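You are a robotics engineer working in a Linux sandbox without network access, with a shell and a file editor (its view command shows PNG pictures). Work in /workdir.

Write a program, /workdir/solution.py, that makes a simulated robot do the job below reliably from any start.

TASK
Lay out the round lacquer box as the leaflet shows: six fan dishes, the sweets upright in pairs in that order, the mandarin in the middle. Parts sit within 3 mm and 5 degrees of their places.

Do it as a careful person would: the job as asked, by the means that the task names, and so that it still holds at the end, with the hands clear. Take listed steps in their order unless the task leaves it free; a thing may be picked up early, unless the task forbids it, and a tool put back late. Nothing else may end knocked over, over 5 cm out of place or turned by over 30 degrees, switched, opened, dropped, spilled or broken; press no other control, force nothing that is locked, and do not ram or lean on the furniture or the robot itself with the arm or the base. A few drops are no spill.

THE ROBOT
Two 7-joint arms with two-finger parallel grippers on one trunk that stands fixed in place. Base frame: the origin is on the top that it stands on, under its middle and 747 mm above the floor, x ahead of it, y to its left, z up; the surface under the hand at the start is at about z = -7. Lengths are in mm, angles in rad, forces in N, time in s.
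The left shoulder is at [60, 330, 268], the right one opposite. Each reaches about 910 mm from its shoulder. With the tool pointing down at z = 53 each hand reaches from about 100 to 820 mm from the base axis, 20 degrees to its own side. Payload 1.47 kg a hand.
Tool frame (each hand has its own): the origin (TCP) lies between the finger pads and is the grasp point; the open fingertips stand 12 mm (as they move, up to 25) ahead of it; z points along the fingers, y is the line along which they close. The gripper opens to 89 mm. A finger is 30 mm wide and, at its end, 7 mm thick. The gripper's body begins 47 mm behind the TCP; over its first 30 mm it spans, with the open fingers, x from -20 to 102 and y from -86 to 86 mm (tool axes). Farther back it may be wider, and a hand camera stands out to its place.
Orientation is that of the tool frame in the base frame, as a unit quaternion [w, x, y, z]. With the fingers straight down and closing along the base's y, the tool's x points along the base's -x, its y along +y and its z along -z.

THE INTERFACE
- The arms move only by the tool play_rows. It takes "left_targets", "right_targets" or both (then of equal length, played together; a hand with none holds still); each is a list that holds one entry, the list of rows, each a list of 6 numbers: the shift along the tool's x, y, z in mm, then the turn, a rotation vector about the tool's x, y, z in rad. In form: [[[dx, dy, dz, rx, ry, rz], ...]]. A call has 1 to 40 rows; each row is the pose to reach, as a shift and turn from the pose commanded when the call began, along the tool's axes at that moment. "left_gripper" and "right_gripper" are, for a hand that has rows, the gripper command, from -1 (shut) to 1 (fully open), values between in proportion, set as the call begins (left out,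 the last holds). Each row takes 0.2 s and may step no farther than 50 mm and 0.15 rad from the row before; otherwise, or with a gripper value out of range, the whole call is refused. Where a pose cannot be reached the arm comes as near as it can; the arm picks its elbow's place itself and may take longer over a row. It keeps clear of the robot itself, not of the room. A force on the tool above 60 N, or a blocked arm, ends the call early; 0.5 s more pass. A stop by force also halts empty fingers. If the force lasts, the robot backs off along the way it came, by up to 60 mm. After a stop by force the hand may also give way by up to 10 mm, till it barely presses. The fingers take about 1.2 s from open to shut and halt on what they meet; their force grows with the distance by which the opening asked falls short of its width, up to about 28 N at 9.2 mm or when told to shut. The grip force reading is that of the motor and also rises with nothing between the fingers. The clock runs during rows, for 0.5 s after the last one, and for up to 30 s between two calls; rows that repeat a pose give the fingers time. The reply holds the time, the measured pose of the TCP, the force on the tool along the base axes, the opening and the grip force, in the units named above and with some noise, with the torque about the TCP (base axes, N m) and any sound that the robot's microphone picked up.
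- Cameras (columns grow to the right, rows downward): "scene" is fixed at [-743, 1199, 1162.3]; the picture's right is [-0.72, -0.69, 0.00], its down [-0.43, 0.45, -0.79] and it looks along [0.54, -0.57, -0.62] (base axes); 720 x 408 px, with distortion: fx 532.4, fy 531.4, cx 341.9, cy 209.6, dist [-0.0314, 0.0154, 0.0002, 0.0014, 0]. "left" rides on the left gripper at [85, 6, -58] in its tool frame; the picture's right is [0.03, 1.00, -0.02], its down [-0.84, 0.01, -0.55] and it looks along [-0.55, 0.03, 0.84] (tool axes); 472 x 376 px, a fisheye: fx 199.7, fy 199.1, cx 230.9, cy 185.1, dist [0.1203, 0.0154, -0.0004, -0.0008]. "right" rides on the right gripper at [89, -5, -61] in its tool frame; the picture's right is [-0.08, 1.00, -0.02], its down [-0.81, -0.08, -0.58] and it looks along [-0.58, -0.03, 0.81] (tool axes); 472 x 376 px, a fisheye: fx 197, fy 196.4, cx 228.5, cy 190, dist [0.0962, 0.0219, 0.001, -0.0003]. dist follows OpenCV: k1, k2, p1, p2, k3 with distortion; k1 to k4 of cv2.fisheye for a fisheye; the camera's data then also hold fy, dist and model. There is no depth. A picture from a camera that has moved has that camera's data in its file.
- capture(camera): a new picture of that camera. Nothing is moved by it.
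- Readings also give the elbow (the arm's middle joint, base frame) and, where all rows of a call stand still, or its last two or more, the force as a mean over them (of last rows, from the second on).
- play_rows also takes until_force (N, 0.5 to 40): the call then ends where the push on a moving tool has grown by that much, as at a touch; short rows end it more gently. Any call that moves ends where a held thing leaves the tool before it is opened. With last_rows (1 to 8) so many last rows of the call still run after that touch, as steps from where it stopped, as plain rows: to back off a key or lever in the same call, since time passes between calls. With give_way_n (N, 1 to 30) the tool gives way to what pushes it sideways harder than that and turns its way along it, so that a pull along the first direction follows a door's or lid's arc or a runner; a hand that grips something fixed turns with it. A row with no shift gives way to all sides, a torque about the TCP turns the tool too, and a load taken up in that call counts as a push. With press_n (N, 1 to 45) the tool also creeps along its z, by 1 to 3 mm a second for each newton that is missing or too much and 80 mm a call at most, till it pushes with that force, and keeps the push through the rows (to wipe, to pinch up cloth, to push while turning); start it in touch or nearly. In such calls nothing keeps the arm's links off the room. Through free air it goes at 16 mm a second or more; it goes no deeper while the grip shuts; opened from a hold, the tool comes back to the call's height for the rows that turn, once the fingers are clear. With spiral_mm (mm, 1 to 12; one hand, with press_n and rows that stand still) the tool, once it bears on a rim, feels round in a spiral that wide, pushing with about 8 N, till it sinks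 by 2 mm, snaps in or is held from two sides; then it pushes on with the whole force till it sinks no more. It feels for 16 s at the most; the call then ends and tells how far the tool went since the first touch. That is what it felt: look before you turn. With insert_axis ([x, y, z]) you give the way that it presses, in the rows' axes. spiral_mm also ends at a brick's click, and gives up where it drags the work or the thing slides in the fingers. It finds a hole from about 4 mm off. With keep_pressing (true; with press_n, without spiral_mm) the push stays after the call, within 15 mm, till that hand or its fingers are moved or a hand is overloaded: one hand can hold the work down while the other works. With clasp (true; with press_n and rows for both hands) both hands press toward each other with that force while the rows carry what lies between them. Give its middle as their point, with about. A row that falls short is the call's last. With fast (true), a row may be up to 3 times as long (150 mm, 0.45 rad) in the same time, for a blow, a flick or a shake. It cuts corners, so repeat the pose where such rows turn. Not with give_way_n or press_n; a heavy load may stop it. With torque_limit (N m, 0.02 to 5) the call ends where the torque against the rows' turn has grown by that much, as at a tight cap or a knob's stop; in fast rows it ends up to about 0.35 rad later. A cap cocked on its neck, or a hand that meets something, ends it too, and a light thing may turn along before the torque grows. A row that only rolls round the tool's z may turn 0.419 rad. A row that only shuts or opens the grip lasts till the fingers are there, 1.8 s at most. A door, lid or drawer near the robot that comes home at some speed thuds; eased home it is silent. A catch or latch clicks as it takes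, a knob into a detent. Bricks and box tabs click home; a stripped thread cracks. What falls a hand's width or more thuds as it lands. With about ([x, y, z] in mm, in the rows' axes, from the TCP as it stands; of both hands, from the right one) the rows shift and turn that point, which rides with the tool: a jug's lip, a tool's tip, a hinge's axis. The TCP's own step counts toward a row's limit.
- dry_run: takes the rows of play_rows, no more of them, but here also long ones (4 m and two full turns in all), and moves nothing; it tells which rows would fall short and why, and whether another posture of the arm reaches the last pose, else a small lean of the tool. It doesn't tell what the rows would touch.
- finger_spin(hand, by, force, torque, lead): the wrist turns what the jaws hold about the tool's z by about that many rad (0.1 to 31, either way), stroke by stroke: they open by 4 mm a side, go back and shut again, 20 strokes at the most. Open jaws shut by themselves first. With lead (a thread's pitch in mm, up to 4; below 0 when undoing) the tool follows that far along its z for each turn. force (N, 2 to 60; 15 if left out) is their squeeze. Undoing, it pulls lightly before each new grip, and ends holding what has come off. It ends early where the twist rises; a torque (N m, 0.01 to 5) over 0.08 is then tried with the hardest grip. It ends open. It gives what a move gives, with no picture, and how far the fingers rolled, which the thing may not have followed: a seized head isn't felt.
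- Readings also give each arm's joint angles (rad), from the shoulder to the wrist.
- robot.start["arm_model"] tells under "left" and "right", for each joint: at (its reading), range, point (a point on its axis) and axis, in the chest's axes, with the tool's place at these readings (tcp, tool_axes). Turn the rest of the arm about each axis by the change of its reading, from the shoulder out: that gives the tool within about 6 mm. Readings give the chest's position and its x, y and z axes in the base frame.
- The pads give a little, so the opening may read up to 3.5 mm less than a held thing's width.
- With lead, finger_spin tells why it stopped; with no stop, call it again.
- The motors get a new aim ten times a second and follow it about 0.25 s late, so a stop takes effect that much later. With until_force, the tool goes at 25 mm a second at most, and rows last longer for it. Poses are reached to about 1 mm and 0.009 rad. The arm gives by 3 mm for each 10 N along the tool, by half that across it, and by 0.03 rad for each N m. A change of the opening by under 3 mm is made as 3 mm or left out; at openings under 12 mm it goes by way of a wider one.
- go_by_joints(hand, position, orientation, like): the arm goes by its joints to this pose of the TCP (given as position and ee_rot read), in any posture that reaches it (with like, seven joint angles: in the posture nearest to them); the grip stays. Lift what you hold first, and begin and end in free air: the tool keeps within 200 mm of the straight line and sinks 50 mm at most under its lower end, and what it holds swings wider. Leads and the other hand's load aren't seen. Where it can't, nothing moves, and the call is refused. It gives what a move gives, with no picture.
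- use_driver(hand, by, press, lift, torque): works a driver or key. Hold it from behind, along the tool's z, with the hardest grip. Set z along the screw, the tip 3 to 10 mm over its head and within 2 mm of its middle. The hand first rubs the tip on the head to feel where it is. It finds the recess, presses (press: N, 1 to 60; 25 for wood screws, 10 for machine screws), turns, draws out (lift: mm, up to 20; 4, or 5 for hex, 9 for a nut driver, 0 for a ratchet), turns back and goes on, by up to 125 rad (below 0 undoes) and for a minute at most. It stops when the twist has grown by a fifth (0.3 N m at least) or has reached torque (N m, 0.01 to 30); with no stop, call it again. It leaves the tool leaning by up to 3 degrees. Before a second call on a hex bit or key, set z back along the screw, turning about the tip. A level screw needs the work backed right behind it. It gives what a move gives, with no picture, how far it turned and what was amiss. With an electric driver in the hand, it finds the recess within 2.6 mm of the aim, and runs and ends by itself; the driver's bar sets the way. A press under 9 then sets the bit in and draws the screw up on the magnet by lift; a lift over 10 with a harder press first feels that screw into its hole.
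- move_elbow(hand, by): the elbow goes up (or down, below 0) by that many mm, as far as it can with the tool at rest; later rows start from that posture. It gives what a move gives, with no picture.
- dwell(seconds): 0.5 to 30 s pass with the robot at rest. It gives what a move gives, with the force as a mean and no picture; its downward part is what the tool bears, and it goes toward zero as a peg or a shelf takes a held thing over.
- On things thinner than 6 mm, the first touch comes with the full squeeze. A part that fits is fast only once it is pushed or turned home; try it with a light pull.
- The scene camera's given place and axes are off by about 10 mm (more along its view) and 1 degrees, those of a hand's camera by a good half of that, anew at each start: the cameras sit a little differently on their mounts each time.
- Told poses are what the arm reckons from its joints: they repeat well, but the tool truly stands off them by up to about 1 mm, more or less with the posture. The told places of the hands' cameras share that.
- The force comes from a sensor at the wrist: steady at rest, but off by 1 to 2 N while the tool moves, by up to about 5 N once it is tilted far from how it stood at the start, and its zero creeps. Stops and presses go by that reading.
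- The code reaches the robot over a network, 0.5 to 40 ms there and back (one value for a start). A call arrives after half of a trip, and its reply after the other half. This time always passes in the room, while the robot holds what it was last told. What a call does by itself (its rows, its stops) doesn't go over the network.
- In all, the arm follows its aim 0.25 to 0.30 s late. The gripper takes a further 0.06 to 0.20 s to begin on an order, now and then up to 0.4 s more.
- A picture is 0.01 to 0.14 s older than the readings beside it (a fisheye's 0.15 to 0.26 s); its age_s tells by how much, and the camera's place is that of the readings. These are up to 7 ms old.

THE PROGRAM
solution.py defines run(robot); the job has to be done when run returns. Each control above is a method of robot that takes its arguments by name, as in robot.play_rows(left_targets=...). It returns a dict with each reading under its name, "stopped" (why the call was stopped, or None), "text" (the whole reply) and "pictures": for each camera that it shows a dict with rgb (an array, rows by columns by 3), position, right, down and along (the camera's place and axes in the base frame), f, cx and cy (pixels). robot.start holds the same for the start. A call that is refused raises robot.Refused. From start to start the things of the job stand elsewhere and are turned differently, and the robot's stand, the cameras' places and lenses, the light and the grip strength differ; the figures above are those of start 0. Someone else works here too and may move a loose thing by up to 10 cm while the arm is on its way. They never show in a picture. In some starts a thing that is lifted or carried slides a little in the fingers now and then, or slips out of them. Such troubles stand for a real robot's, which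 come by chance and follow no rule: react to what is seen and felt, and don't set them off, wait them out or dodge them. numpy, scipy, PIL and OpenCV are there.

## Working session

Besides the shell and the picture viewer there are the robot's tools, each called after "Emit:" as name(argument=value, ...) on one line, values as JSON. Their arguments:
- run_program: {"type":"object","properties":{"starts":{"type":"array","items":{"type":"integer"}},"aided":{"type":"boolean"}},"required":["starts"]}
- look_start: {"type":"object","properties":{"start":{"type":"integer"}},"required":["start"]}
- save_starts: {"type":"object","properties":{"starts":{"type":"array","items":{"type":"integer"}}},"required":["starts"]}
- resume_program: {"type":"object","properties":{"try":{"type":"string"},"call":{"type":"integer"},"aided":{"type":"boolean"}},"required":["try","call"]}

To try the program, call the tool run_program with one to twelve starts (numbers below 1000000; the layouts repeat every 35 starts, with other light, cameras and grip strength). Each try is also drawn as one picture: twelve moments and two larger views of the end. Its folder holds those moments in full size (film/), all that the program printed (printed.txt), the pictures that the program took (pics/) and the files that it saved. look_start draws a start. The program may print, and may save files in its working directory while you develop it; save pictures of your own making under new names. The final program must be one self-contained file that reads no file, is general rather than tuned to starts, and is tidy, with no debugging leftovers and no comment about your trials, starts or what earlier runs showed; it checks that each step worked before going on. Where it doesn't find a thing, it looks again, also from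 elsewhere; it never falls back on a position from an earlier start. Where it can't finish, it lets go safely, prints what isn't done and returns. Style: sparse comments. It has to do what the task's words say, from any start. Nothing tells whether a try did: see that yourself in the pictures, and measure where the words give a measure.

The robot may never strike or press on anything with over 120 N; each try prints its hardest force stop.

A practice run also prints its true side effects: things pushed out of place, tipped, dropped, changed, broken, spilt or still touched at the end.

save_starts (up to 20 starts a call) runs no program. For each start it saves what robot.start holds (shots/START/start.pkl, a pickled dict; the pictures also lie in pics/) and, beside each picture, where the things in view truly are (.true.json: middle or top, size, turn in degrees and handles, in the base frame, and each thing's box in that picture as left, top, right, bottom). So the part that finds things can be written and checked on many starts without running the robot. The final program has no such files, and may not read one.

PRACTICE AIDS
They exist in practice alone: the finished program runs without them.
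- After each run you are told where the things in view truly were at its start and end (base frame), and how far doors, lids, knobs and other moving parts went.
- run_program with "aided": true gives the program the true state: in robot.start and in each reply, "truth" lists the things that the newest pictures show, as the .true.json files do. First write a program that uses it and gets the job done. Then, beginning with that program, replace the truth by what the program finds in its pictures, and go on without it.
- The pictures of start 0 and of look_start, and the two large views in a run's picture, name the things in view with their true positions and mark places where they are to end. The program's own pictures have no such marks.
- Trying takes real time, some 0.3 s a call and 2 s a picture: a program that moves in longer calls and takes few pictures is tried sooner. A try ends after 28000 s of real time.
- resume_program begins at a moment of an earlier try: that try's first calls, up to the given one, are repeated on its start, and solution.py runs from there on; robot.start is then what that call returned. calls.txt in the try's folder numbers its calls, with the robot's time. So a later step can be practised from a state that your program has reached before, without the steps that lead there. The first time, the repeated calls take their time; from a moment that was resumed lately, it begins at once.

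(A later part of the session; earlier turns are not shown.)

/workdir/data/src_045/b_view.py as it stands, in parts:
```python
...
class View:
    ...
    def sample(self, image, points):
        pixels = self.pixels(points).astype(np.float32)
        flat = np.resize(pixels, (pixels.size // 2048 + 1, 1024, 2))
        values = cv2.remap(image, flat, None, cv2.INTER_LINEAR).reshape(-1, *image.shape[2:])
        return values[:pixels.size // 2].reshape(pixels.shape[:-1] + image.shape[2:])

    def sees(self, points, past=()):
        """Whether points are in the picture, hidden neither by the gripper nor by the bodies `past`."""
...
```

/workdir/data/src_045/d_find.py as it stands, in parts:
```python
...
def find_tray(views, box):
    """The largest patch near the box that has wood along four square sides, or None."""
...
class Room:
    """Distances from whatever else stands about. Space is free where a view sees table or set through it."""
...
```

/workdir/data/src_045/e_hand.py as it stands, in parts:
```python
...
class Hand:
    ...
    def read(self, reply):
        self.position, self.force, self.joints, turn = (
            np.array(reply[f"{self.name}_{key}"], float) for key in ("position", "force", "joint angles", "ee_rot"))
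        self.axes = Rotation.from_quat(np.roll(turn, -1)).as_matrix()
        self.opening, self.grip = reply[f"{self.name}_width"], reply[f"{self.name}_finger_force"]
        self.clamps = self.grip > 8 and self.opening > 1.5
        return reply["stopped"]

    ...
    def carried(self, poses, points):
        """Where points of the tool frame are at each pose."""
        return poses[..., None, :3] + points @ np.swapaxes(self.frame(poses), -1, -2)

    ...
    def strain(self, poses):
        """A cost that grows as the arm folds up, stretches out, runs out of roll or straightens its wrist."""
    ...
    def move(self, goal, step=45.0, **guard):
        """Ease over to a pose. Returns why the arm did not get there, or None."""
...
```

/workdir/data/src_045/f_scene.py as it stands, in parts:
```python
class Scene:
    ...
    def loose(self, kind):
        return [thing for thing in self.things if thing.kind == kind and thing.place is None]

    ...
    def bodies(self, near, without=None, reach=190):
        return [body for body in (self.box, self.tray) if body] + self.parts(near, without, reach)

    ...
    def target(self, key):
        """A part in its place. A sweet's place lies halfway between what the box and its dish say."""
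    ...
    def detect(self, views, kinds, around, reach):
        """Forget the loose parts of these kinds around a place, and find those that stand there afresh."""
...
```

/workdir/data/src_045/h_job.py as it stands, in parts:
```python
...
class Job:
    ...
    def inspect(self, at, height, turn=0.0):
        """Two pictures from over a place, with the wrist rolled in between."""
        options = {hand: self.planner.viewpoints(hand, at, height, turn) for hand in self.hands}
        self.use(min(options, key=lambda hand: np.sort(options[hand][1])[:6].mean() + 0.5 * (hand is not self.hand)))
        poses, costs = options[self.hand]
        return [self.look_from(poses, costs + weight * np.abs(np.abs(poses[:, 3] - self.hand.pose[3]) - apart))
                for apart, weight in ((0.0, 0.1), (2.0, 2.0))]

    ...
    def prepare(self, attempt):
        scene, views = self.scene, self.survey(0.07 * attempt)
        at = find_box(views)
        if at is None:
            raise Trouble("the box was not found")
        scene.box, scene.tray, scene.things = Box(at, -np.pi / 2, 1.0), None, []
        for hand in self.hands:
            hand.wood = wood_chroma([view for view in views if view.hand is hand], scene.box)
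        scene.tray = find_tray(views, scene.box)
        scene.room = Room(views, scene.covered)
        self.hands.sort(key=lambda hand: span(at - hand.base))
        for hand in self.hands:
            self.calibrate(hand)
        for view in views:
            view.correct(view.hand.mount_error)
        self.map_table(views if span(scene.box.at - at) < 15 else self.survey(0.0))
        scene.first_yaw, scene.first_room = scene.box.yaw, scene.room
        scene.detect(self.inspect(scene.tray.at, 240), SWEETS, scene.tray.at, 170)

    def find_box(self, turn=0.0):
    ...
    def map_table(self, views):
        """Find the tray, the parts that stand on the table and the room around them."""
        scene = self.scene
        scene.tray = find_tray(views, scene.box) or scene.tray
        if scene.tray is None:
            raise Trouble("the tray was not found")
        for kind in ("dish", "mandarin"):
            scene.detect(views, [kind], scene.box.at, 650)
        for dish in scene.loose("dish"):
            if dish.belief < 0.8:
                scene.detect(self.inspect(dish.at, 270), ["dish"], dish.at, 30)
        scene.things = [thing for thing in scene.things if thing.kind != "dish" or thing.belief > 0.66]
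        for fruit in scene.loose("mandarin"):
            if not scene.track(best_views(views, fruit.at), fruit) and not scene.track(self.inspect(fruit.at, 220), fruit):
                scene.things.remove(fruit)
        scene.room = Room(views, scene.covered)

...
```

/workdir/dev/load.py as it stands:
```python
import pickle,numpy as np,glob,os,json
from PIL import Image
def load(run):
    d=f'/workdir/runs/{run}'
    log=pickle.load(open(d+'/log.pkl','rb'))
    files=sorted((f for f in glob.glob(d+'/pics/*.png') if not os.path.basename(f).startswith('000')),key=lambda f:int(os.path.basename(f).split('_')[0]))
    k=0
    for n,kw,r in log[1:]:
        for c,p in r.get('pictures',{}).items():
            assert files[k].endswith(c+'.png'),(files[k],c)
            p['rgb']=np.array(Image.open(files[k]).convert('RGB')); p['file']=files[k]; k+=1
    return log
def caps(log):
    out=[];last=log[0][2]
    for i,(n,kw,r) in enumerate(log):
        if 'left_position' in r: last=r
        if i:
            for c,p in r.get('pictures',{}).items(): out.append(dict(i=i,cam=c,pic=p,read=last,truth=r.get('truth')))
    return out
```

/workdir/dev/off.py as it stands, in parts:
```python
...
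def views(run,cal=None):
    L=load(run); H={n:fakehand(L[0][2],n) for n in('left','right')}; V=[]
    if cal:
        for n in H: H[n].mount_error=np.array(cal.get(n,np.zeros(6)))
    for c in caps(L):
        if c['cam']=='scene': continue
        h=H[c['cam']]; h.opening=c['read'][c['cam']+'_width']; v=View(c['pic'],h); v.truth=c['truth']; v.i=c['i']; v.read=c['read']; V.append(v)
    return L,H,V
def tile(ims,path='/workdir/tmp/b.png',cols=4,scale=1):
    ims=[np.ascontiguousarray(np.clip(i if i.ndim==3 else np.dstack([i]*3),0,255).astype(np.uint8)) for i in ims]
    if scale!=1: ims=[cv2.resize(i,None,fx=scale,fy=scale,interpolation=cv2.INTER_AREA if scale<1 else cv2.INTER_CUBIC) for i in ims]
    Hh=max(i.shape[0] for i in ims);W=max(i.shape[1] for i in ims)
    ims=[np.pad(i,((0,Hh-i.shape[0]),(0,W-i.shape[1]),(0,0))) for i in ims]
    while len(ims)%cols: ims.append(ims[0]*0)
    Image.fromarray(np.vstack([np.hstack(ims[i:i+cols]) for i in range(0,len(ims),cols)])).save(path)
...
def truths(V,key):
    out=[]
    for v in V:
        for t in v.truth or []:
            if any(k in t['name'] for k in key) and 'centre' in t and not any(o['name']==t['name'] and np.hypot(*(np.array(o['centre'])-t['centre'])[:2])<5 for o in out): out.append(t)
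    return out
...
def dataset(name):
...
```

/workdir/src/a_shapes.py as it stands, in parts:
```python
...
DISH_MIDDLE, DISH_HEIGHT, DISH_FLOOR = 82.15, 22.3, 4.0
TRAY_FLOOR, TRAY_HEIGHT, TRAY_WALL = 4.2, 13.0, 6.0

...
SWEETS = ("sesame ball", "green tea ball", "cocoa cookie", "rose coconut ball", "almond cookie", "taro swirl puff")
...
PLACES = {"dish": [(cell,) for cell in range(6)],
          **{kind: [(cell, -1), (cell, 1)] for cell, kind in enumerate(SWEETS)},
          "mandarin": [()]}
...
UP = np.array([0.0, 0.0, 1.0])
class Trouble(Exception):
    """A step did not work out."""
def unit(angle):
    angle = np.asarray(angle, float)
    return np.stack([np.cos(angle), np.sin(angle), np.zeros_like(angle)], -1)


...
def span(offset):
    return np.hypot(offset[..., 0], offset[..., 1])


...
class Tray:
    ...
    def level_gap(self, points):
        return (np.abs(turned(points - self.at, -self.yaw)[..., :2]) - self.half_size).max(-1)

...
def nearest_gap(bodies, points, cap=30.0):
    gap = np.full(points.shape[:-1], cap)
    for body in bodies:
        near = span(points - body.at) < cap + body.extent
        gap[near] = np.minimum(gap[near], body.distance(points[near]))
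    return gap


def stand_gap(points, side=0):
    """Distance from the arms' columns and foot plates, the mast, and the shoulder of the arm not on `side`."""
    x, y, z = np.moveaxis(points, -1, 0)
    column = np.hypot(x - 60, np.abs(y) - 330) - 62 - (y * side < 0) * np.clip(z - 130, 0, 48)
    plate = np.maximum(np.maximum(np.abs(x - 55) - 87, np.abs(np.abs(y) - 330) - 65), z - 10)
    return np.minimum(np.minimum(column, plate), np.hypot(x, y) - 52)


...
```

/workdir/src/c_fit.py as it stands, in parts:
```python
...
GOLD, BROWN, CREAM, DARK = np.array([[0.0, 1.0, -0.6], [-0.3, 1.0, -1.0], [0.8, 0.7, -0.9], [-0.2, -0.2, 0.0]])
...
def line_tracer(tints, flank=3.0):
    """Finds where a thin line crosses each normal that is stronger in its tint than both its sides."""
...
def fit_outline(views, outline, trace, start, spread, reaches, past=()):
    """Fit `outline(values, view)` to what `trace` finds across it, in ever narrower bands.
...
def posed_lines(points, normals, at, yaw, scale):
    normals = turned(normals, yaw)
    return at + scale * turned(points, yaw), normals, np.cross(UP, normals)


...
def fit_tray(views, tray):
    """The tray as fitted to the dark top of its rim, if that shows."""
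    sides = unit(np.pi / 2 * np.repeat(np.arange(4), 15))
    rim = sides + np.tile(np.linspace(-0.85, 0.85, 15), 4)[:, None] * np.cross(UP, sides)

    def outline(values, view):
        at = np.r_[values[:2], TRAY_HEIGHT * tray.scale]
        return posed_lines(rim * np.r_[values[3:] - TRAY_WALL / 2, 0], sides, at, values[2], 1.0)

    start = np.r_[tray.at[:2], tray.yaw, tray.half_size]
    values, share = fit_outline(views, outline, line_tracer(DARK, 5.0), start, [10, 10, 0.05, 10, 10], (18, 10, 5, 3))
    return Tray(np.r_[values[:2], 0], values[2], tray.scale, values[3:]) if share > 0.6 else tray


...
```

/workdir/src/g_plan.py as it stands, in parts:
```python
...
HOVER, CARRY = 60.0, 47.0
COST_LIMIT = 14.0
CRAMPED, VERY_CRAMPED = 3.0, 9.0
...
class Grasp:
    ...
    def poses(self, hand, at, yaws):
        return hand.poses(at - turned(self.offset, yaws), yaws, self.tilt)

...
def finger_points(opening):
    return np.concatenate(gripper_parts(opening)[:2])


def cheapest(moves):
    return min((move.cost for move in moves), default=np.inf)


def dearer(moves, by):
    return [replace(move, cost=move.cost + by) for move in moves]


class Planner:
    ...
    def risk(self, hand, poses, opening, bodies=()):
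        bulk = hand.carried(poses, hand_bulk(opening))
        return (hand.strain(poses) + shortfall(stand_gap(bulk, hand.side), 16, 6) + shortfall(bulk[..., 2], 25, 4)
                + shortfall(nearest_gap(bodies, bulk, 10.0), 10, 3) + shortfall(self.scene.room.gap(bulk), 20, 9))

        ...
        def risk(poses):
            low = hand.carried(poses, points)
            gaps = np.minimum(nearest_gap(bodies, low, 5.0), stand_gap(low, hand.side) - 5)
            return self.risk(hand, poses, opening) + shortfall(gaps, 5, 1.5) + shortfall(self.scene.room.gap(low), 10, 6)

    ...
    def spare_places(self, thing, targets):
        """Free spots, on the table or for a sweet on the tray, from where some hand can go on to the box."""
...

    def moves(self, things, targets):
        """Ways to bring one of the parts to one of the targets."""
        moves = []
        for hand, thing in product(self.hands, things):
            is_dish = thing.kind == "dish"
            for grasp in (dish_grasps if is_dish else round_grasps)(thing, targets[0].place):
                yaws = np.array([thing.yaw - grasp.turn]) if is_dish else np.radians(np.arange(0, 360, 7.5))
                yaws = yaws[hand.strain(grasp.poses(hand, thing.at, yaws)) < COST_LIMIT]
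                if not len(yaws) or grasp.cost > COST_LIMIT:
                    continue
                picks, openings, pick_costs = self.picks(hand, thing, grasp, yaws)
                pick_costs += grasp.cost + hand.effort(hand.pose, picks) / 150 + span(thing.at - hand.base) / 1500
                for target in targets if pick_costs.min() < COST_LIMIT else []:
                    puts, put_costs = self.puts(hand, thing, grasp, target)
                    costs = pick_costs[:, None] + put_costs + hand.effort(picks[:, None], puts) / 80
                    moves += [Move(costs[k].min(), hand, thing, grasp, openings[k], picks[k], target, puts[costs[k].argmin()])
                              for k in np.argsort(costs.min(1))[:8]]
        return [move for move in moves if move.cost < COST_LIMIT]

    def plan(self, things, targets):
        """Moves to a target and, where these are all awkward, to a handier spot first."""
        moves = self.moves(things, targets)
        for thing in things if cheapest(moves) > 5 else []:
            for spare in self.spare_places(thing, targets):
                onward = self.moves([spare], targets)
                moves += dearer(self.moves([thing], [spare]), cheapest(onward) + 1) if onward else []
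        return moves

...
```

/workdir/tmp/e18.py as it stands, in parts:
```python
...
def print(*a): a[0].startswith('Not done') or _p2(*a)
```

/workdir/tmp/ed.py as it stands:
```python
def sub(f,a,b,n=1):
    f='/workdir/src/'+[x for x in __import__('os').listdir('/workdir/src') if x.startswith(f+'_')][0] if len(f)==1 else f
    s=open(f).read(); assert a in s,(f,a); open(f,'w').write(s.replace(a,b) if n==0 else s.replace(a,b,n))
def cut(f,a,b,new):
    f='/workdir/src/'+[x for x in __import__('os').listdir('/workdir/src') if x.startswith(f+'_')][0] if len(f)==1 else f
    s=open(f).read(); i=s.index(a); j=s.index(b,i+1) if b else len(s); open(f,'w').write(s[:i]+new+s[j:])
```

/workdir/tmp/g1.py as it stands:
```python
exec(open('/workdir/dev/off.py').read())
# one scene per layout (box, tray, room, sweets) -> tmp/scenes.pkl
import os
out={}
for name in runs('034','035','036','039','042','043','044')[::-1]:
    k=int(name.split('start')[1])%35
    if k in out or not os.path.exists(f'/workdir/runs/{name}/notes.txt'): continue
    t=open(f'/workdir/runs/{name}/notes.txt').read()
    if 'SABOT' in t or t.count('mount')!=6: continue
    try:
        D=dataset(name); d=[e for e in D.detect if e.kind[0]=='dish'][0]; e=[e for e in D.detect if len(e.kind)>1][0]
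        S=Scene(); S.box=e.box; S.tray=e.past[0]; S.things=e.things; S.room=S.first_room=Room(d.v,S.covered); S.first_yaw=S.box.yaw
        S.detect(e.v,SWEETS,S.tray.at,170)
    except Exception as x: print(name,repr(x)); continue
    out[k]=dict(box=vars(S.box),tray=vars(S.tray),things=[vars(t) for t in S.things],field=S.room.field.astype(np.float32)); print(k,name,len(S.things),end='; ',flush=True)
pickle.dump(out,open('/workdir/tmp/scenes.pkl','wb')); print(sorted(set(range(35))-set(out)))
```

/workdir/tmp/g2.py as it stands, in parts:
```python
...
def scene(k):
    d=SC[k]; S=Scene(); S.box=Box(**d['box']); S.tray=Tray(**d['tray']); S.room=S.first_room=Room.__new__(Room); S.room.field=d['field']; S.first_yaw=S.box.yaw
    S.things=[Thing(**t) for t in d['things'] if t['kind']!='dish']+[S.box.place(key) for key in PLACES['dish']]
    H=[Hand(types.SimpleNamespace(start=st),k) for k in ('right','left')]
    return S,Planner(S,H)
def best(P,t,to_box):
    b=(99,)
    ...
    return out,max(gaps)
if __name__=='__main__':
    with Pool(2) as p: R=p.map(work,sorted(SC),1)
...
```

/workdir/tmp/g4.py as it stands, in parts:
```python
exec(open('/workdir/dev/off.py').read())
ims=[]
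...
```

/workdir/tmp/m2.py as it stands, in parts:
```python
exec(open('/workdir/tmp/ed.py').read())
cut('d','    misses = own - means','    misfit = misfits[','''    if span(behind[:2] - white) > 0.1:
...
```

View /workdir/tmp/b.png

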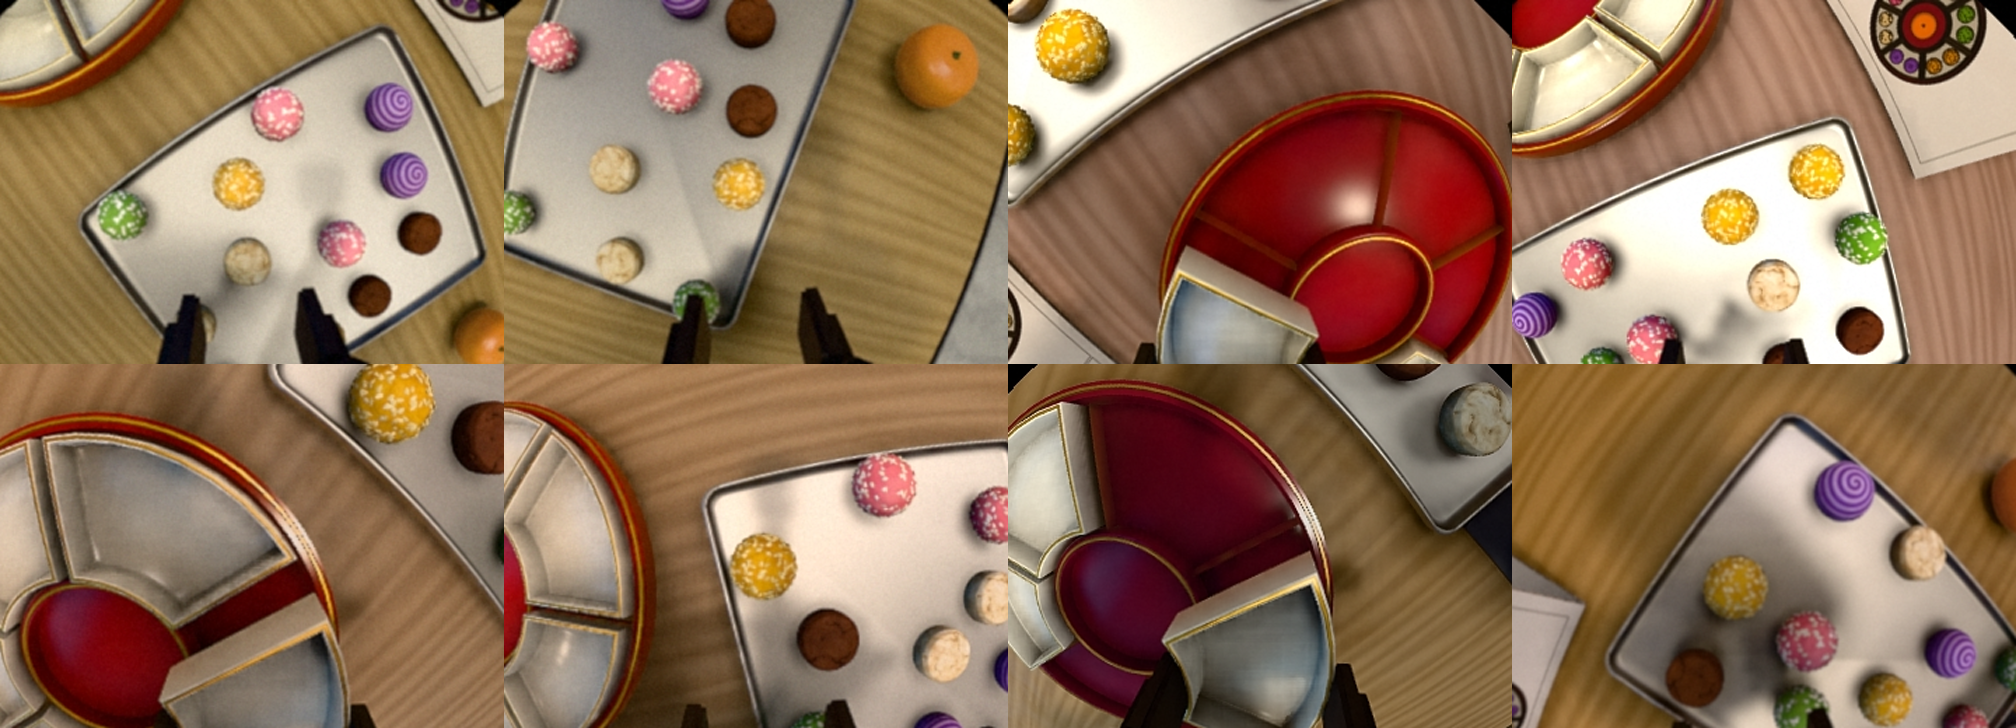

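```bash
cd /workdir && cat > tmp/g5.py <<'E'
exec(open('/workdir/dev/off.py').read())
sides = unit(np.pi / 2 * np.repeat(np.arange(4), 15))
rim = sides + np.tile(np.linspace(-0.85, 0.85, 15), 4)[:, None] * np.cross(UP, sides)
ims=[]
for name in sys.argv[1:]:
    D=dataset(name); e=[e for e in D.detect if len(e.kind)>1][0]
    T=fit_tray(e.v,e.past[0])
    c=[v for v in D.views[e.n:] if T.level_gap(v.position)<-15 and v.position[2]<260][:30]
    def outline(values, view): return posed_lines(rim * np.r_[values[4:], 0], sides, values[:3], values[3], 1.0)
    v,s=fit_outline(c,outline,line_tracer(DARK,5.0),np.r_[T.at[:2],9,T.yaw,T.half_size-1],[10,10,10,.05,10,10],(5,3,3))
    sw=np.array([t['centre'] for t in truths(D.views[:25],['ball','cookie','puff'])])
    T2=Tray(np.r_[v[:2],0],v[3],T.scale,v[4:])
    print(name,len(c),'s%.2f'%T.scale,'dark z %.1f'%v[2],v[4:].round(1),'%.2f'%s,'vs fit',(T.half_size-3).round(1),'old',e.past[0].half_size,'nearest centre %.1f'%(T2.level_gap(sw).max()/T.scale))
    # cross-section consistency: for each (d,z) mean brightness ridge
    allv=[w for w in D.views[e.n:] if T.level_gap(w.position)<120 and w.position[2]<200]
    P,N,_=outline(v,None); d=np.arange(-10,12,0.25); z=np.arange(22,-2,-0.25)
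    acc=0;acc2=0;n=0
    for w in allv[::2]:
        ok=w.sees(P)&(np.linalg.norm(P-w.position,axis=1)<230)
        if ok.sum()<1: continue
        G=(P[ok]*[1,1,0])[:,None,None]+N[ok][:,None,None]*d[None,None,:,None]+z[None,:,None,None]*UP
        im=w.sample(w.rgb,G); acc=acc+im.sum(0); n+=ok.sum()
    im=acc/n*1.4; im[::20,::4]=(255,0,0); im[::4,40]=(0,255,0); ims.append(im)
tile(ims,cols=6,scale=3)
E
python tmp/g5.py 044_start153 044_start151 044_start140 044_start141 044_start135 044_start146
```

```text
044_start153 10 s0.98 dark z 10.7 [122.6  95. ] 0.95 vs fit [121.5  94.2] old [129.5 103. ] nearest centre -13.5
044_start151 12 s1.04 dark z 9.3 [136.6  94. ] 0.94 vs fit [134.4  92.4] old [141.   99.5] nearest centre -16.3
044_start140 20 s1.06 dark z 10.2 [125.6 100. ] 0.91 vs fit [123.9  98.5] old [131. 106.] nearest centre -15.9
044_start141 13 s1.06 dark z 11.0 [134.1  92.4] 0.94 vs fit [132.7  91. ] old [137.  101.5] nearest centre -14.9
044_start135 13 s0.92 dark z 7.6 [125.9 101.6] 0.60 vs fit [123.8  99. ] old [128.5 104. ] nearest centre -23.0
044_start146 12 s0.94 dark z 9.6 [124.4 104.3] 0.87 vs fit [122.9 103.3] old [130. 112.] nearest centre -25.8
```

View /workdir/tmp/b.png

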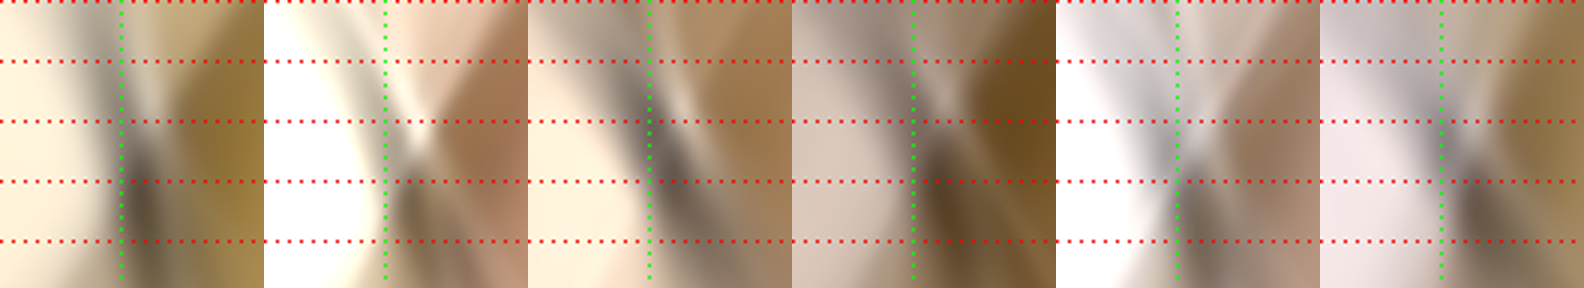

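```bash
cd /workdir && cat > tmp/e1.py <<'E'
exec(open('tmp/ed.py').read())
sub('a','TRAY_WALL = 4.2, 13.0, 6.0','TRAY_WALL = 4.2, 13.0, 5.0')
sub('c','"""The tray as fitted to the dark top of its rim, if that shows."""','"""The tray as fitted to the dark inner face of its wall, if that shows."""')
sub('c','''        at = np.r_[values[:2], TRAY_HEIGHT * tray.scale]
        return posed_lines(rim * np.r_[values[3:] - TRAY_WALL / 2, 0], sides, at, values[2], 1.0)''','''        at = np.r_[values[:2], (TRAY_FLOOR + TRAY_HEIGHT) / 2 * tray.scale]
        return posed_lines(rim * np.r_[values[3:] - TRAY_WALL, 0], sides, at, values[2], 1.0)''')
sub('h','''        scene.tray = find_tray(views, scene.box)
        scene.room = Room(views, scene.covered)
        self.hands''','''        scene.tray = find_tray(views, scene.box)
        scene.room = Room(views, scene.covered)
        self.hands''')
sub('h','''        scene.detect(self.inspect(scene.tray.at, 240), SWEETS, scene.tray.at, 170)
''','''        views = self.inspect(scene.tray.at, 240)
        scene.tray = fit_tray(views, scene.tray)
        scene.detect(views, SWEETS, scene.tray.at, 170)
''')
sub('h','''        scene.tray = find_tray(views, scene.box) or scene.tray
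        if scene.tray is None:
            raise Trouble("the tray was not found")
''','''        tray = find_tray(views, scene.box) or scene.tray
        if tray is None:
            raise Trouble("the tray was not found")
        if scene.first_room is None or span(tray.at - scene.tray.at) > 15:
            scene.tray = tray
''')
E
python tmp/e1.py; cat dev/rec.py | head -120; W=170 ./nt 045_start1006 2>/dev/null | tail -5; cat runs/045_start1006/printed.txt | sort | uniq -c
```

```text
# ---- development recorder (not part of the final program) ----
import pickle as _pickle, traceback as _tb, time as _time
np.set_printoptions(precision=1, suppress=True, linewidth=200)
_NOTES = []
class _Rec:
    def __init__(s, robot):
        s._r = robot; s.start = robot.start; s.Refused = robot.Refused; s.log = [('start', {}, robot.start)]; s.pics = 0; s.real = 0
    def __getattr__(s, name):
        f = getattr(s._r, name)
        def call(**k):
            t = _time.time()
            try: r = f(**k)
            except s._r.Refused as e:
                s.log.append((name, k, {'refused': str(e)})); raise
            s.real += _time.time() - t
            s.pics += len(r.get('pictures', {})); s.log.append((name, k, r)); return r
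        return call
def _note(*a): _NOTES.append(f'{len(_REC.log)-1}/p{_REC.pics} ' + ' '.join(f'{x:.2f}' if isinstance(x, float) else str(x) for x in a))
def _true(kind, at, hand, now=False):
    T = next((r['truth'] for n, k, r in _REC.log[::-1] if (now or n == 'capture') and r.get('truth')), [])
    T = [t for t in T if kind.split()[0] in t['name'] and 'centre' in t]
    if not T: return None
    t = min(T, key=lambda t: span(np.array(t['centre']) - at)); p = np.r_[t['centre'][:2], t['foot_top_z'][0] - hand.table]; y = np.radians(t['yaw'])
    if kind == 'dish': y += np.pi / 2; p = p + 2.85 * t['size'][0] / 106.4 * unit(y)
    return p, y, t['tilt']
def _err(th, hand):
    kind = getattr(th, 'kind', 'lacquer'); t = _true(kind, th.at, hand)
    if t is None or kind != 'lacquer' and span(t[0] - th.at) > 25: return ''
    y = f' {np.degrees(wrapped(th.yaw - t[1], SIXTH if kind == "lacquer" else 2 * np.pi)):.1f}deg' if kind in ('dish', 'lacquer') else ''
    return f'E{th.at - t[0]}{y}' + (f' TILT{t[2]}' if t[2] else '')
def _wrap(owner, name, after):
    f = owner[name] if isinstance(owner, dict) else getattr(owner, name)
    def g(*a, **k):
        r = f(*a, **k); after(r, *a, **k); return r
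    owner.__setitem__(name, g) if isinstance(owner, dict) else setattr(owner, name, g)
_S = {}
_wrap(globals(), 'fit_outline', lambda r, *a, **k: _S.update(share=float(r[1])))
_wrap(globals(), 'fit_dish', lambda r, *a, **k: _S.update(col='', fit=r[0]))
_wrap(globals(), 'fit_round', lambda r, *a, **k: _S.update(fit=replace(r[0])))
_wrap(globals(), 'colour_misfit', lambda r, *a, **k: _S.update(col=float(r)))
_wrap(globals(), 'fit_mount', lambda r, v, *a, **k: _note('mount', v[0].hand.name, r[0][:3], np.degrees(r[0][3:]), _err(r[1], v[0].hand), f's{r[1].scale:.4f}', float(r[2]), 'table', float(v[0].hand.table)))
_wrap(Scene, 'track', lambda r, s, v, t: _note(' track', t.kind[:5], bool(r), _S['share'], _S['col'], _S['con'], _err(t, v[0].hand)))
_wrap(Scene, 'track_box', lambda r, s, v, *a: _note(' box', bool(r), _S['share'], _err(s.box, v[0].hand)))
_wrap(Scene, 'detect', lambda r, s, v, kinds, *a: _note('detect', kinds[0], a, 'unseen', ''.join(k[0] for k in s.unseen(PLACES)), [f'{t.kind[0]}{t.belief:.2f}{_err(t, v[0].hand) or t.at}' for t in s.things if t.place is None and t.kind in kinds]))
def _inh(r, s, m):
    h = m.hand; yaw = h.yaw(h.pose); x = m.grasp.held(m.thing, h.position - h.table * UP, yaw); tr = _true(m.thing.kind, x.at, h, True)
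    _note(' held', tr and span(tr[0] - x.at) < 20 and (turned(tr[0] - x.at, -yaw), tr[2]))
_wrap(Job, 'carry', _inh)
_wrap(Hand, 'lower', lambda r, h, *a: _note(' lower', float(r), h.force, _REC.log[-1][2]['stopped'] and _REC.log[-1][2]['stopped'][:30]))
_wrap(Hand, 'move', lambda r, h, *a, **k: r and not k and _note(' STOP', r, h.force))
_wrap(Hand, 'out_of_reach', lambda r, h, p: r is not None and _note(' dry', r, _REC.log[-1][2]['text'][:150]))
_wrap(Hand, 'settle_at', lambda r, h, o: _note(' grip', float(o), h.opening, _REC.log[-1][2][h.name + '_finger_force']))
_wrap(Hand, 'pinch', lambda r, h, o: _note(' PINCH', float(o - r), [x[2][h.name + '_finger_force'] for x in _REC.log[-6:]]))
_wrap(globals(), 'bare_side', lambda r, *a: _note(' bare', r[0], float(r[1])))
_wrap(Hand, 'straighten', lambda r, h: _note(' straighten', h.joints))
_wrap(Job, 'choose', lambda m, *a: _note(f'TURN {m.target.yaw - m.thing.yaw:.2f}' if m.is_push and m.thing.kind == 'dish' else 'PUSH' if m.is_push else 'ROLL' if m.rolled else 'PLAN', getattr(m.thing, 'kind', 'BOX')[:5], m.hand.name, float(m.cost), m.pick, getattr(m.target, 'place', ''), m.put, m.grasp.offset, float(m.opening)))
def _rel(s, t, at=None): g = s.scene.target(t.place); return turned((t.at if at is None else at) - g.at, -g.yaw)[:2]
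_wrap(Job, 'measure', lambda r, s, t, *a: t.place is not None and _note(' MISS', t.kind[:5], t.place, bool(r), _rel(s, t), _err(t, s.hand)))
_wrap(globals(), 'contrast', lambda r, *a, **k: _S.update(con=float(r)))
_D = dict(hand=[], track=[], box=[], detect=[], views=[], guess=[], confirm=[])
def _d(t): return None if t is None else dict(vars(t), cls=type(t).__name__, at=t.at.copy())
def _before(owner, n, fn):
    f = getattr(owner, n)
    def g(*a, **k):
        e = fn(*a, **k); r = f(*a, **k); e and e(r); return r
    setattr(owner, n, g)
def _tr(s, V, t, *a):
    _S.update(col='', con='')
    e = dict(v=[v.k for v in V], was=_d(t), past=[_d(b) for b in s.bodies(t.at, t, 130)], true=_true(t.kind, t.at, V[0].hand), white=s.white, box=_d(s.box), id=id(t)); _D['track'].append(e)
    return lambda r: e.update(now=_d(t), ok=r)
def _bx(s, V, held=()):
    e = dict(v=[v.k for v in V], was=_d(s.box), things=[_d(b) for b in s.parts(s.box.at)], held=[_d(h) for h in held], true=_true('lacquer', s.box.at, V[0].hand)); _D['box'].append(e)
    return lambda r: e.update(now=_d(s.box), ok=r)
_before(Scene, 'track', _tr); _before(Scene, 'track_box', _bx)
_before(Scene, 'detect', lambda s, V, kind, around, reach: _D['detect'].append(dict(v=[v.k for v in V], kind=kind, around=around, reach=reach, box=_d(s.box), things=[_d(t) for t in s.things], white=s.white, past=[_d(s.tray)])))
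def _tt(kind, at):
    T = next((r['truth'] for n, k, r in _REC.log[::-1] if n == 'capture' and any(kind.split()[0] in t['name'] and 'centre' in t and span(np.array(t['centre']) - at) < 25 for t in r.get('truth') or []) and r is not None), []) if 0 else [t for n, k, r in _REC.log[-20:] if n == 'capture' for t in r.get('truth') or []]
    T = sorted((t for t in T if kind.split()[0] in t['name'] and 'centre' in t and span(np.array(t['centre']) - at) < 25), key=lambda t: span(np.array(t['centre']) - at))
    return T[0] if T else None
def _scn(s, V): return dict(v=[v.k for v in V], box=_d(s.box), things=[_d(t) for t in s.things], white=s.white, past=[_d(s.tray)])
def _cf(s, V, g, eye):
    e = dict(_scn(s, V), was=_d(g), eye=eye, true=_tt(g.kind, g.at)); _D['confirm'].append(e); n = len(s.things)
    def done(r):
        t, sh = _S['lie']; T = e['true']; e['ok'] = len(s.things) > n; t = s.things[-1] if e['ok'] else t
        _note('CONFIRM', g.kind[:5], e['ok'], t.at, t.place, f'lean{np.degrees(np.arccos(t.up[2])):.0f} s{sh:.2f}', _S.get('col'), 'true', T and (T['tilt'], np.array(T['centre']) - t.middle - V[0].hand.table * UP))
    return done
_before(Scene, 'confirm', _cf)
_wrap(globals(), 'lie_of_round', lambda r, *a: _S.update(lie=r)); _wrap(globals(), 'lie_of_dish', lambda r, *a: _S.update(lie=r))
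_before(Scene, 'guesses', lambda s, V, kind, around, reach: _D['guess'].append(dict(_scn(s, V), kind=kind, around=around, reach=reach)) or (lambda r: _note('GUESS', kind[:5], around, [f'{g.at}{g.belief:.2f}' for g in r[:4]])))
def _lk(r, h): r.k = len(_D['views']); _D['views'].append(dict(i=len(_REC.log) - 1, hand=h.name, opening=r.opening))
_wrap(Hand, 'look', _lk)
_JOB = []
_wrap(Job, '__init__', lambda r, s, robot: _JOB.insert(0, s))
def _score():
    J = _JOB[0]; S = J.scene; b = _true('lacquer', S.box.at, J.hand); out = []
    B = b and Box(b[0], S.box.yaw + wrapped(b[1] - S.box.yaw, SIXTH), S.box.scale)
    for kind, keys in PLACES.items():
        out.append(kind[0])
        for key in keys:
            t = B and _true(kind, B.place(key).at, J.hand); e = t and span(t[0] - B.place(key).at)
            out.append((f'{J.miss(key):.1f}' if S.placed(key) else '-') + (f'/{e:.1f}' + (f'T{t[2]}' if t[2] else '') if t and e < 25 else ''))
    return ' '.join(out)
_print = print
def print(*a):
    _note('PRINT', *a); _S['n'] = _S.get('n', 0) + 1
    if _S['n'] < 7 or not a[0].startswith('Trying'): _print(a[0].replace('Trying again: ', '')[-700:])
_run = run
def run(robot):
    global _REC
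    _REC = rec = _Rec(robot); t = _time.time(); _NOTES.clear(); _S.clear(); [v.clear() for v in _D.values()]
    try: _run(rec)
    except Exception:
        print(_tb.format_exc()[-900:])
    finally:
        try: _print(_score())
        except Exception: _print(_tb.format_exc()[-300:])
        _print(f'calls {len(rec.log)} pics {rec.pics} real {_time.time() - t:.0f} s, robot {rec.real:.0f} s')
        if type(robot).__name__ != 'Replay':
      1 Giving up: a taro swirl puff could not be placed
      1 Not done: mandarin, 1 of 1 not in place
      1 Not done: taro swirl puff, 1 of 2 not in place
     33 Trying again: no grasp is in reach
```

```bash
cd /workdir && cp tmp/scenes.pkl tmp/scenes_old.pkl && sed -i 's/        S.detect(e.v,SWEETS,S.tray.at,170)/        S.tray=fit_tray(e.v,S.tray); S.detect(e.v,SWEETS,S.tray.at,170)/; s/print(k,name,len(S.things),end/print(k,len(S.things),"" if S.tray is not e.past[0] else "NOFIT",end/' tmp/g1.py && time python tmp/g1.py && time python tmp/g2.py
```

```text
30 19 ; 29 19 ; 18 19 ; 16 19 ; 13 19 ; 11 19 ; 8 19 ; 6 19 ; 3 19 ; 1 19 ; 0 19 ; 33 19 ; 32 19 ; 28 19 ; 26 19 ; 10 19 ; 5 19 ; 4 19 ; 2 19 ; 23 19 ; 22 19 ; 21 19 ; 20 19 ; 19 18 ; 17 19 ; 15 19 ; 14 19 ; 12 19 ; 31 19 ; 27 19 ; 24 19 ; 34 19 ; 035_start25 IndexError('list index out of range')
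034_start25 IndexError('list index out of range')
[7, 9, 25]
1 green r127 gap-21 old 4.5 r 0.65 5.7 0.0 0.1 False | new 3.6 r 0.65 0.7 0.0 0.4 True
1 rose  r115 gap-43 old 4.2 r 0.85 5.8 0.0 0.0 False | new 4.2 r 0.85 5.8 0.0 0.0 False
23 almon r172 gap-19 old 10.7 r 0.2 0.5 3.7 3.7 False | new 1.7 r 0.35 5.8 0.0 0.0 True
26 taro  r97 gap-24 old 14.7 r 0.85 6.1 3.1 3.2 False | new 14.7 r 0.85 6.1 3.1 3.2 False
31 rose  r108 gap-24 old 6.5 r 0.85 0.3 0.0 0.0 False | new 6.5 r 0.85 0.3 0.0 0.0 False
33 cocoa r101 gap-19 old 7.3 l 0.85 1.8 0.0 2.7 False | new 7.3 l 0.85 1.8 0.0 2.7 False
[-28. -28. -27. -26. -25. -25. -24. -23. -22. -22. -22. -22. -22. -21. -21. -21. -21. -21. -20. -20. -20. -19. -19. -19. -19. -19. -18. -18. -18. -18. -18. -17.]
real	1m26.108s
user	1m24.202s
sys	0m2.042s

real	0m4.902s
user	0m9.048s
sys	0m0.108s
```

```bash
cd /workdir && cat > tmp/e2.py <<'E'
exec(open('tmp/ed.py').read())
sub('g','    def moves(self, things, targets):','    def moves(self, things, targets, limit=COST_LIMIT):')
sub('g','yaws = yaws[hand.strain(grasp.poses(hand, thing.at, yaws)) < COST_LIMIT]','yaws = yaws[self.risk(hand, grasp.poses(hand, thing.at, yaws), grasp.width) < COST_LIMIT]')
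sub('g','for target in targets if pick_costs.min() < COST_LIMIT else []:','for target in targets if pick_costs.min() < limit else []:')
sub('g','''                              for k in np.argsort(costs.min(1))[:8]]
        return [move for move in moves if move.cost < COST_LIMIT]''','''                              for k in np.argsort(costs.min(1))[:8]]
        return [move for move in moves if move.cost < limit]''')
sub('g','''            for spare in self.spare_places(thing, targets):
                onward = self.moves([spare], targets)
                moves += dearer(self.moves([thing], [spare]), cheapest(onward) + 1) if onward else []''','''            limit = HEMMED_IN_LIMIT if thing.kind in SWEETS and thing.place is None else COST_LIMIT
            for spare in self.spare_places(thing, targets):
                onward = self.moves([spare], targets)
                moves += dearer(self.moves([thing], [spare], limit), cheapest(onward) + 1) if onward else []''')
sub('g','COST_LIMIT = 14.0','COST_LIMIT, HEMMED_IN_LIMIT = 14.0, 45.0')
E
python tmp/e2.py; cat > tmp/g6.py <<'E'
exec(open('/workdir/tmp/g2.py').read().split("if __name__")[0])
import time
for k,kind in ((26,5),(33,2),(31,3),(23,4)):
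    S,P=scene(k); kind=SWEETS[kind]; S.things=[t for t in S.things if t.kind not in SWEETS[:SWEETS.index(kind)]]
    t=max(S.loose(kind),key=lambda t:best(P,t,True)[0]); S.things=[x for x in S.things if x.kind!=kind or x is t]
    t0=time.time(); M=sorted(P.plan([t],[S.target(PLACES[kind][0])]),key=lambda m:m.cost); print(k,t.at,S.tray.at,S.tray.half_size,S.tray.yaw,len(M),'%.1fs'%(time.time()-t0))
    seen=[]
    for m in M:
        if any(np.allclose(m.pick,p) for p in seen) or len(seen)>4: continue
        seen.append(m.pick); h=m.hand; f=h.carried(m.pick,finger_points(m.opening)); B=S.bodies(t.at,t)
        print('  %.1f'%m.cost,h.name,m.pick,m.target.place,'open+%.0f'%(m.opening-m.grasp.width),'gc%.1f'%m.grasp.cost,'risk%.1f'%P.risk(h,m.pick[None],m.opening,B)[0],'gap%.1f stand%.1f r%.1f'%(nearest_gap(B,f).min(),stand_gap(f).min(),span(f-h.base).min()))
E
python tmp/g6.py
```

```text
26 [  90.72 -422.44    4.03] [ 170.68 -509.5     0.  ] [126.16 100.83] -0.11592264639745813 70 2.4s
  18.5 right [  92.38 -435.02   37.23    6.12    0.85] None open+14 gc4.2 risk3.2 gap3.9 stand15.9 r80.8
  18.5 right [  97.07 -433.43   37.23    0.18    0.85] None open+14 gc4.2 risk2.6 gap2.5 stand10.3 r80.5
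  22.2 right [  95.58 -434.16   37.23    0.06    0.85] None open+14 gc4.2 risk10.6 gap4.6 stand11.9 r83.5
  22.7 right [  90.72 -435.13   37.23    6.      0.85] None open+14 gc4.2 risk0.6 gap3.4 stand15.5 r77.5
  23.1 right [  94.   -434.7    37.23    6.23    0.85] None open+14 gc4.2 risk11.7 gap5.0 stand14.0 r83.8
33 [ 148.48 -280.72    4.33] [ 267.6  -278.48    0.  ] [137.96  98.76] -0.012036115402153094 140 3.5s
  9.5 left [ 160.06 -275.93   36.18    1.8     0.85] (2, -1) open+8 gc4.2 risk2.7 gap2.6 stand3.5 r576.9
  9.9 right [ 160.59 -277.48   36.18    6.06    0.85] (2, -1) open+14 gc4.2 risk1.1 gap4.6 stand6.8 r83.5
  11.1 left [ 160.59 -277.48   36.18    1.67    0.85] (2, -1) open+14 gc4.2 risk4.8 gap4.6 stand6.8 r577.1
  12.3 left [ 159.33 -274.46   36.18    1.93    0.85] (2, -1) open+8 gc4.2 risk2.8 gap0.5 stand3.1 r574.4
  13.6 left [ 160.91 -279.09   36.18    1.54    0.85] (2, -1) open+14 gc4.2 risk7.2 gap5.0 stand7.4 r579.8
31 [ 168.25 -327.88    4.29] [ 300.02 -298.62    0.  ] [143.31  99.58] -0.3800205885576892 234 3.6s
  7.3 right [ 179.92 -323.05   38.1     0.33    0.85] (3, -1) open+8 gc4.2 risk0.0 gap0.9 stand12.2 r86.5
  7.4 right [ 179.19 -321.56   38.1     0.45    0.85] (3, -1) open+8 gc4.2 risk0.0 gap2.7 stand10.4 r83.6
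  10.0 right [ 178.27 -320.19   38.1     0.57    0.85] (3, -1) open+8 gc4.2 risk0.0 gap3.8 stand8.7 r81.1
  10.1 right [ 180.45 -324.61   38.1     0.22    0.85] (3, -1) open+3 gc4.2 risk1.1 gap0.3 stand13.4 r89.5
  10.7 left [ 179.92 -323.05   38.1     1.78    0.85] (3, -1) open+8 gc4.2 risk3.4 gap0.9 stand12.2 r628.1
23 [ 123.67 -489.52    4.22] [ 251.52 -570.74    0.  ] [145.02 106.43] 0.025868425547279507 318 2.7s
  5.3 right [ 124.23 -485.34   41.64    5.76    0.35] None open+14 gc1.7 risk0.0 gap3.2 stand64.5 r134.8
  5.3 right [ 123.67 -485.3    41.64    5.89    0.35] None open+14 gc1.7 risk0.0 gap3.6 stand68.3 r137.4
  5.3 right [ 124.77 -485.44   41.64    5.63    0.35] None open+14 gc1.7 risk0.0 gap2.8 stand61.3 r132.9
  5.5 right [ 123.12 -485.34   41.64    6.03    0.35] None open+14 gc1.7 risk0.3 gap3.4 stand64.5 r140.7
  5.6 right [ 125.29 -485.62   41.64    5.49    0.35] None open+14 gc1.7 risk0.0 gap2.3 stand58.7 r131.9
```

```bash
cd /workdir && ./mk
```

```text
2386 solution.py
```

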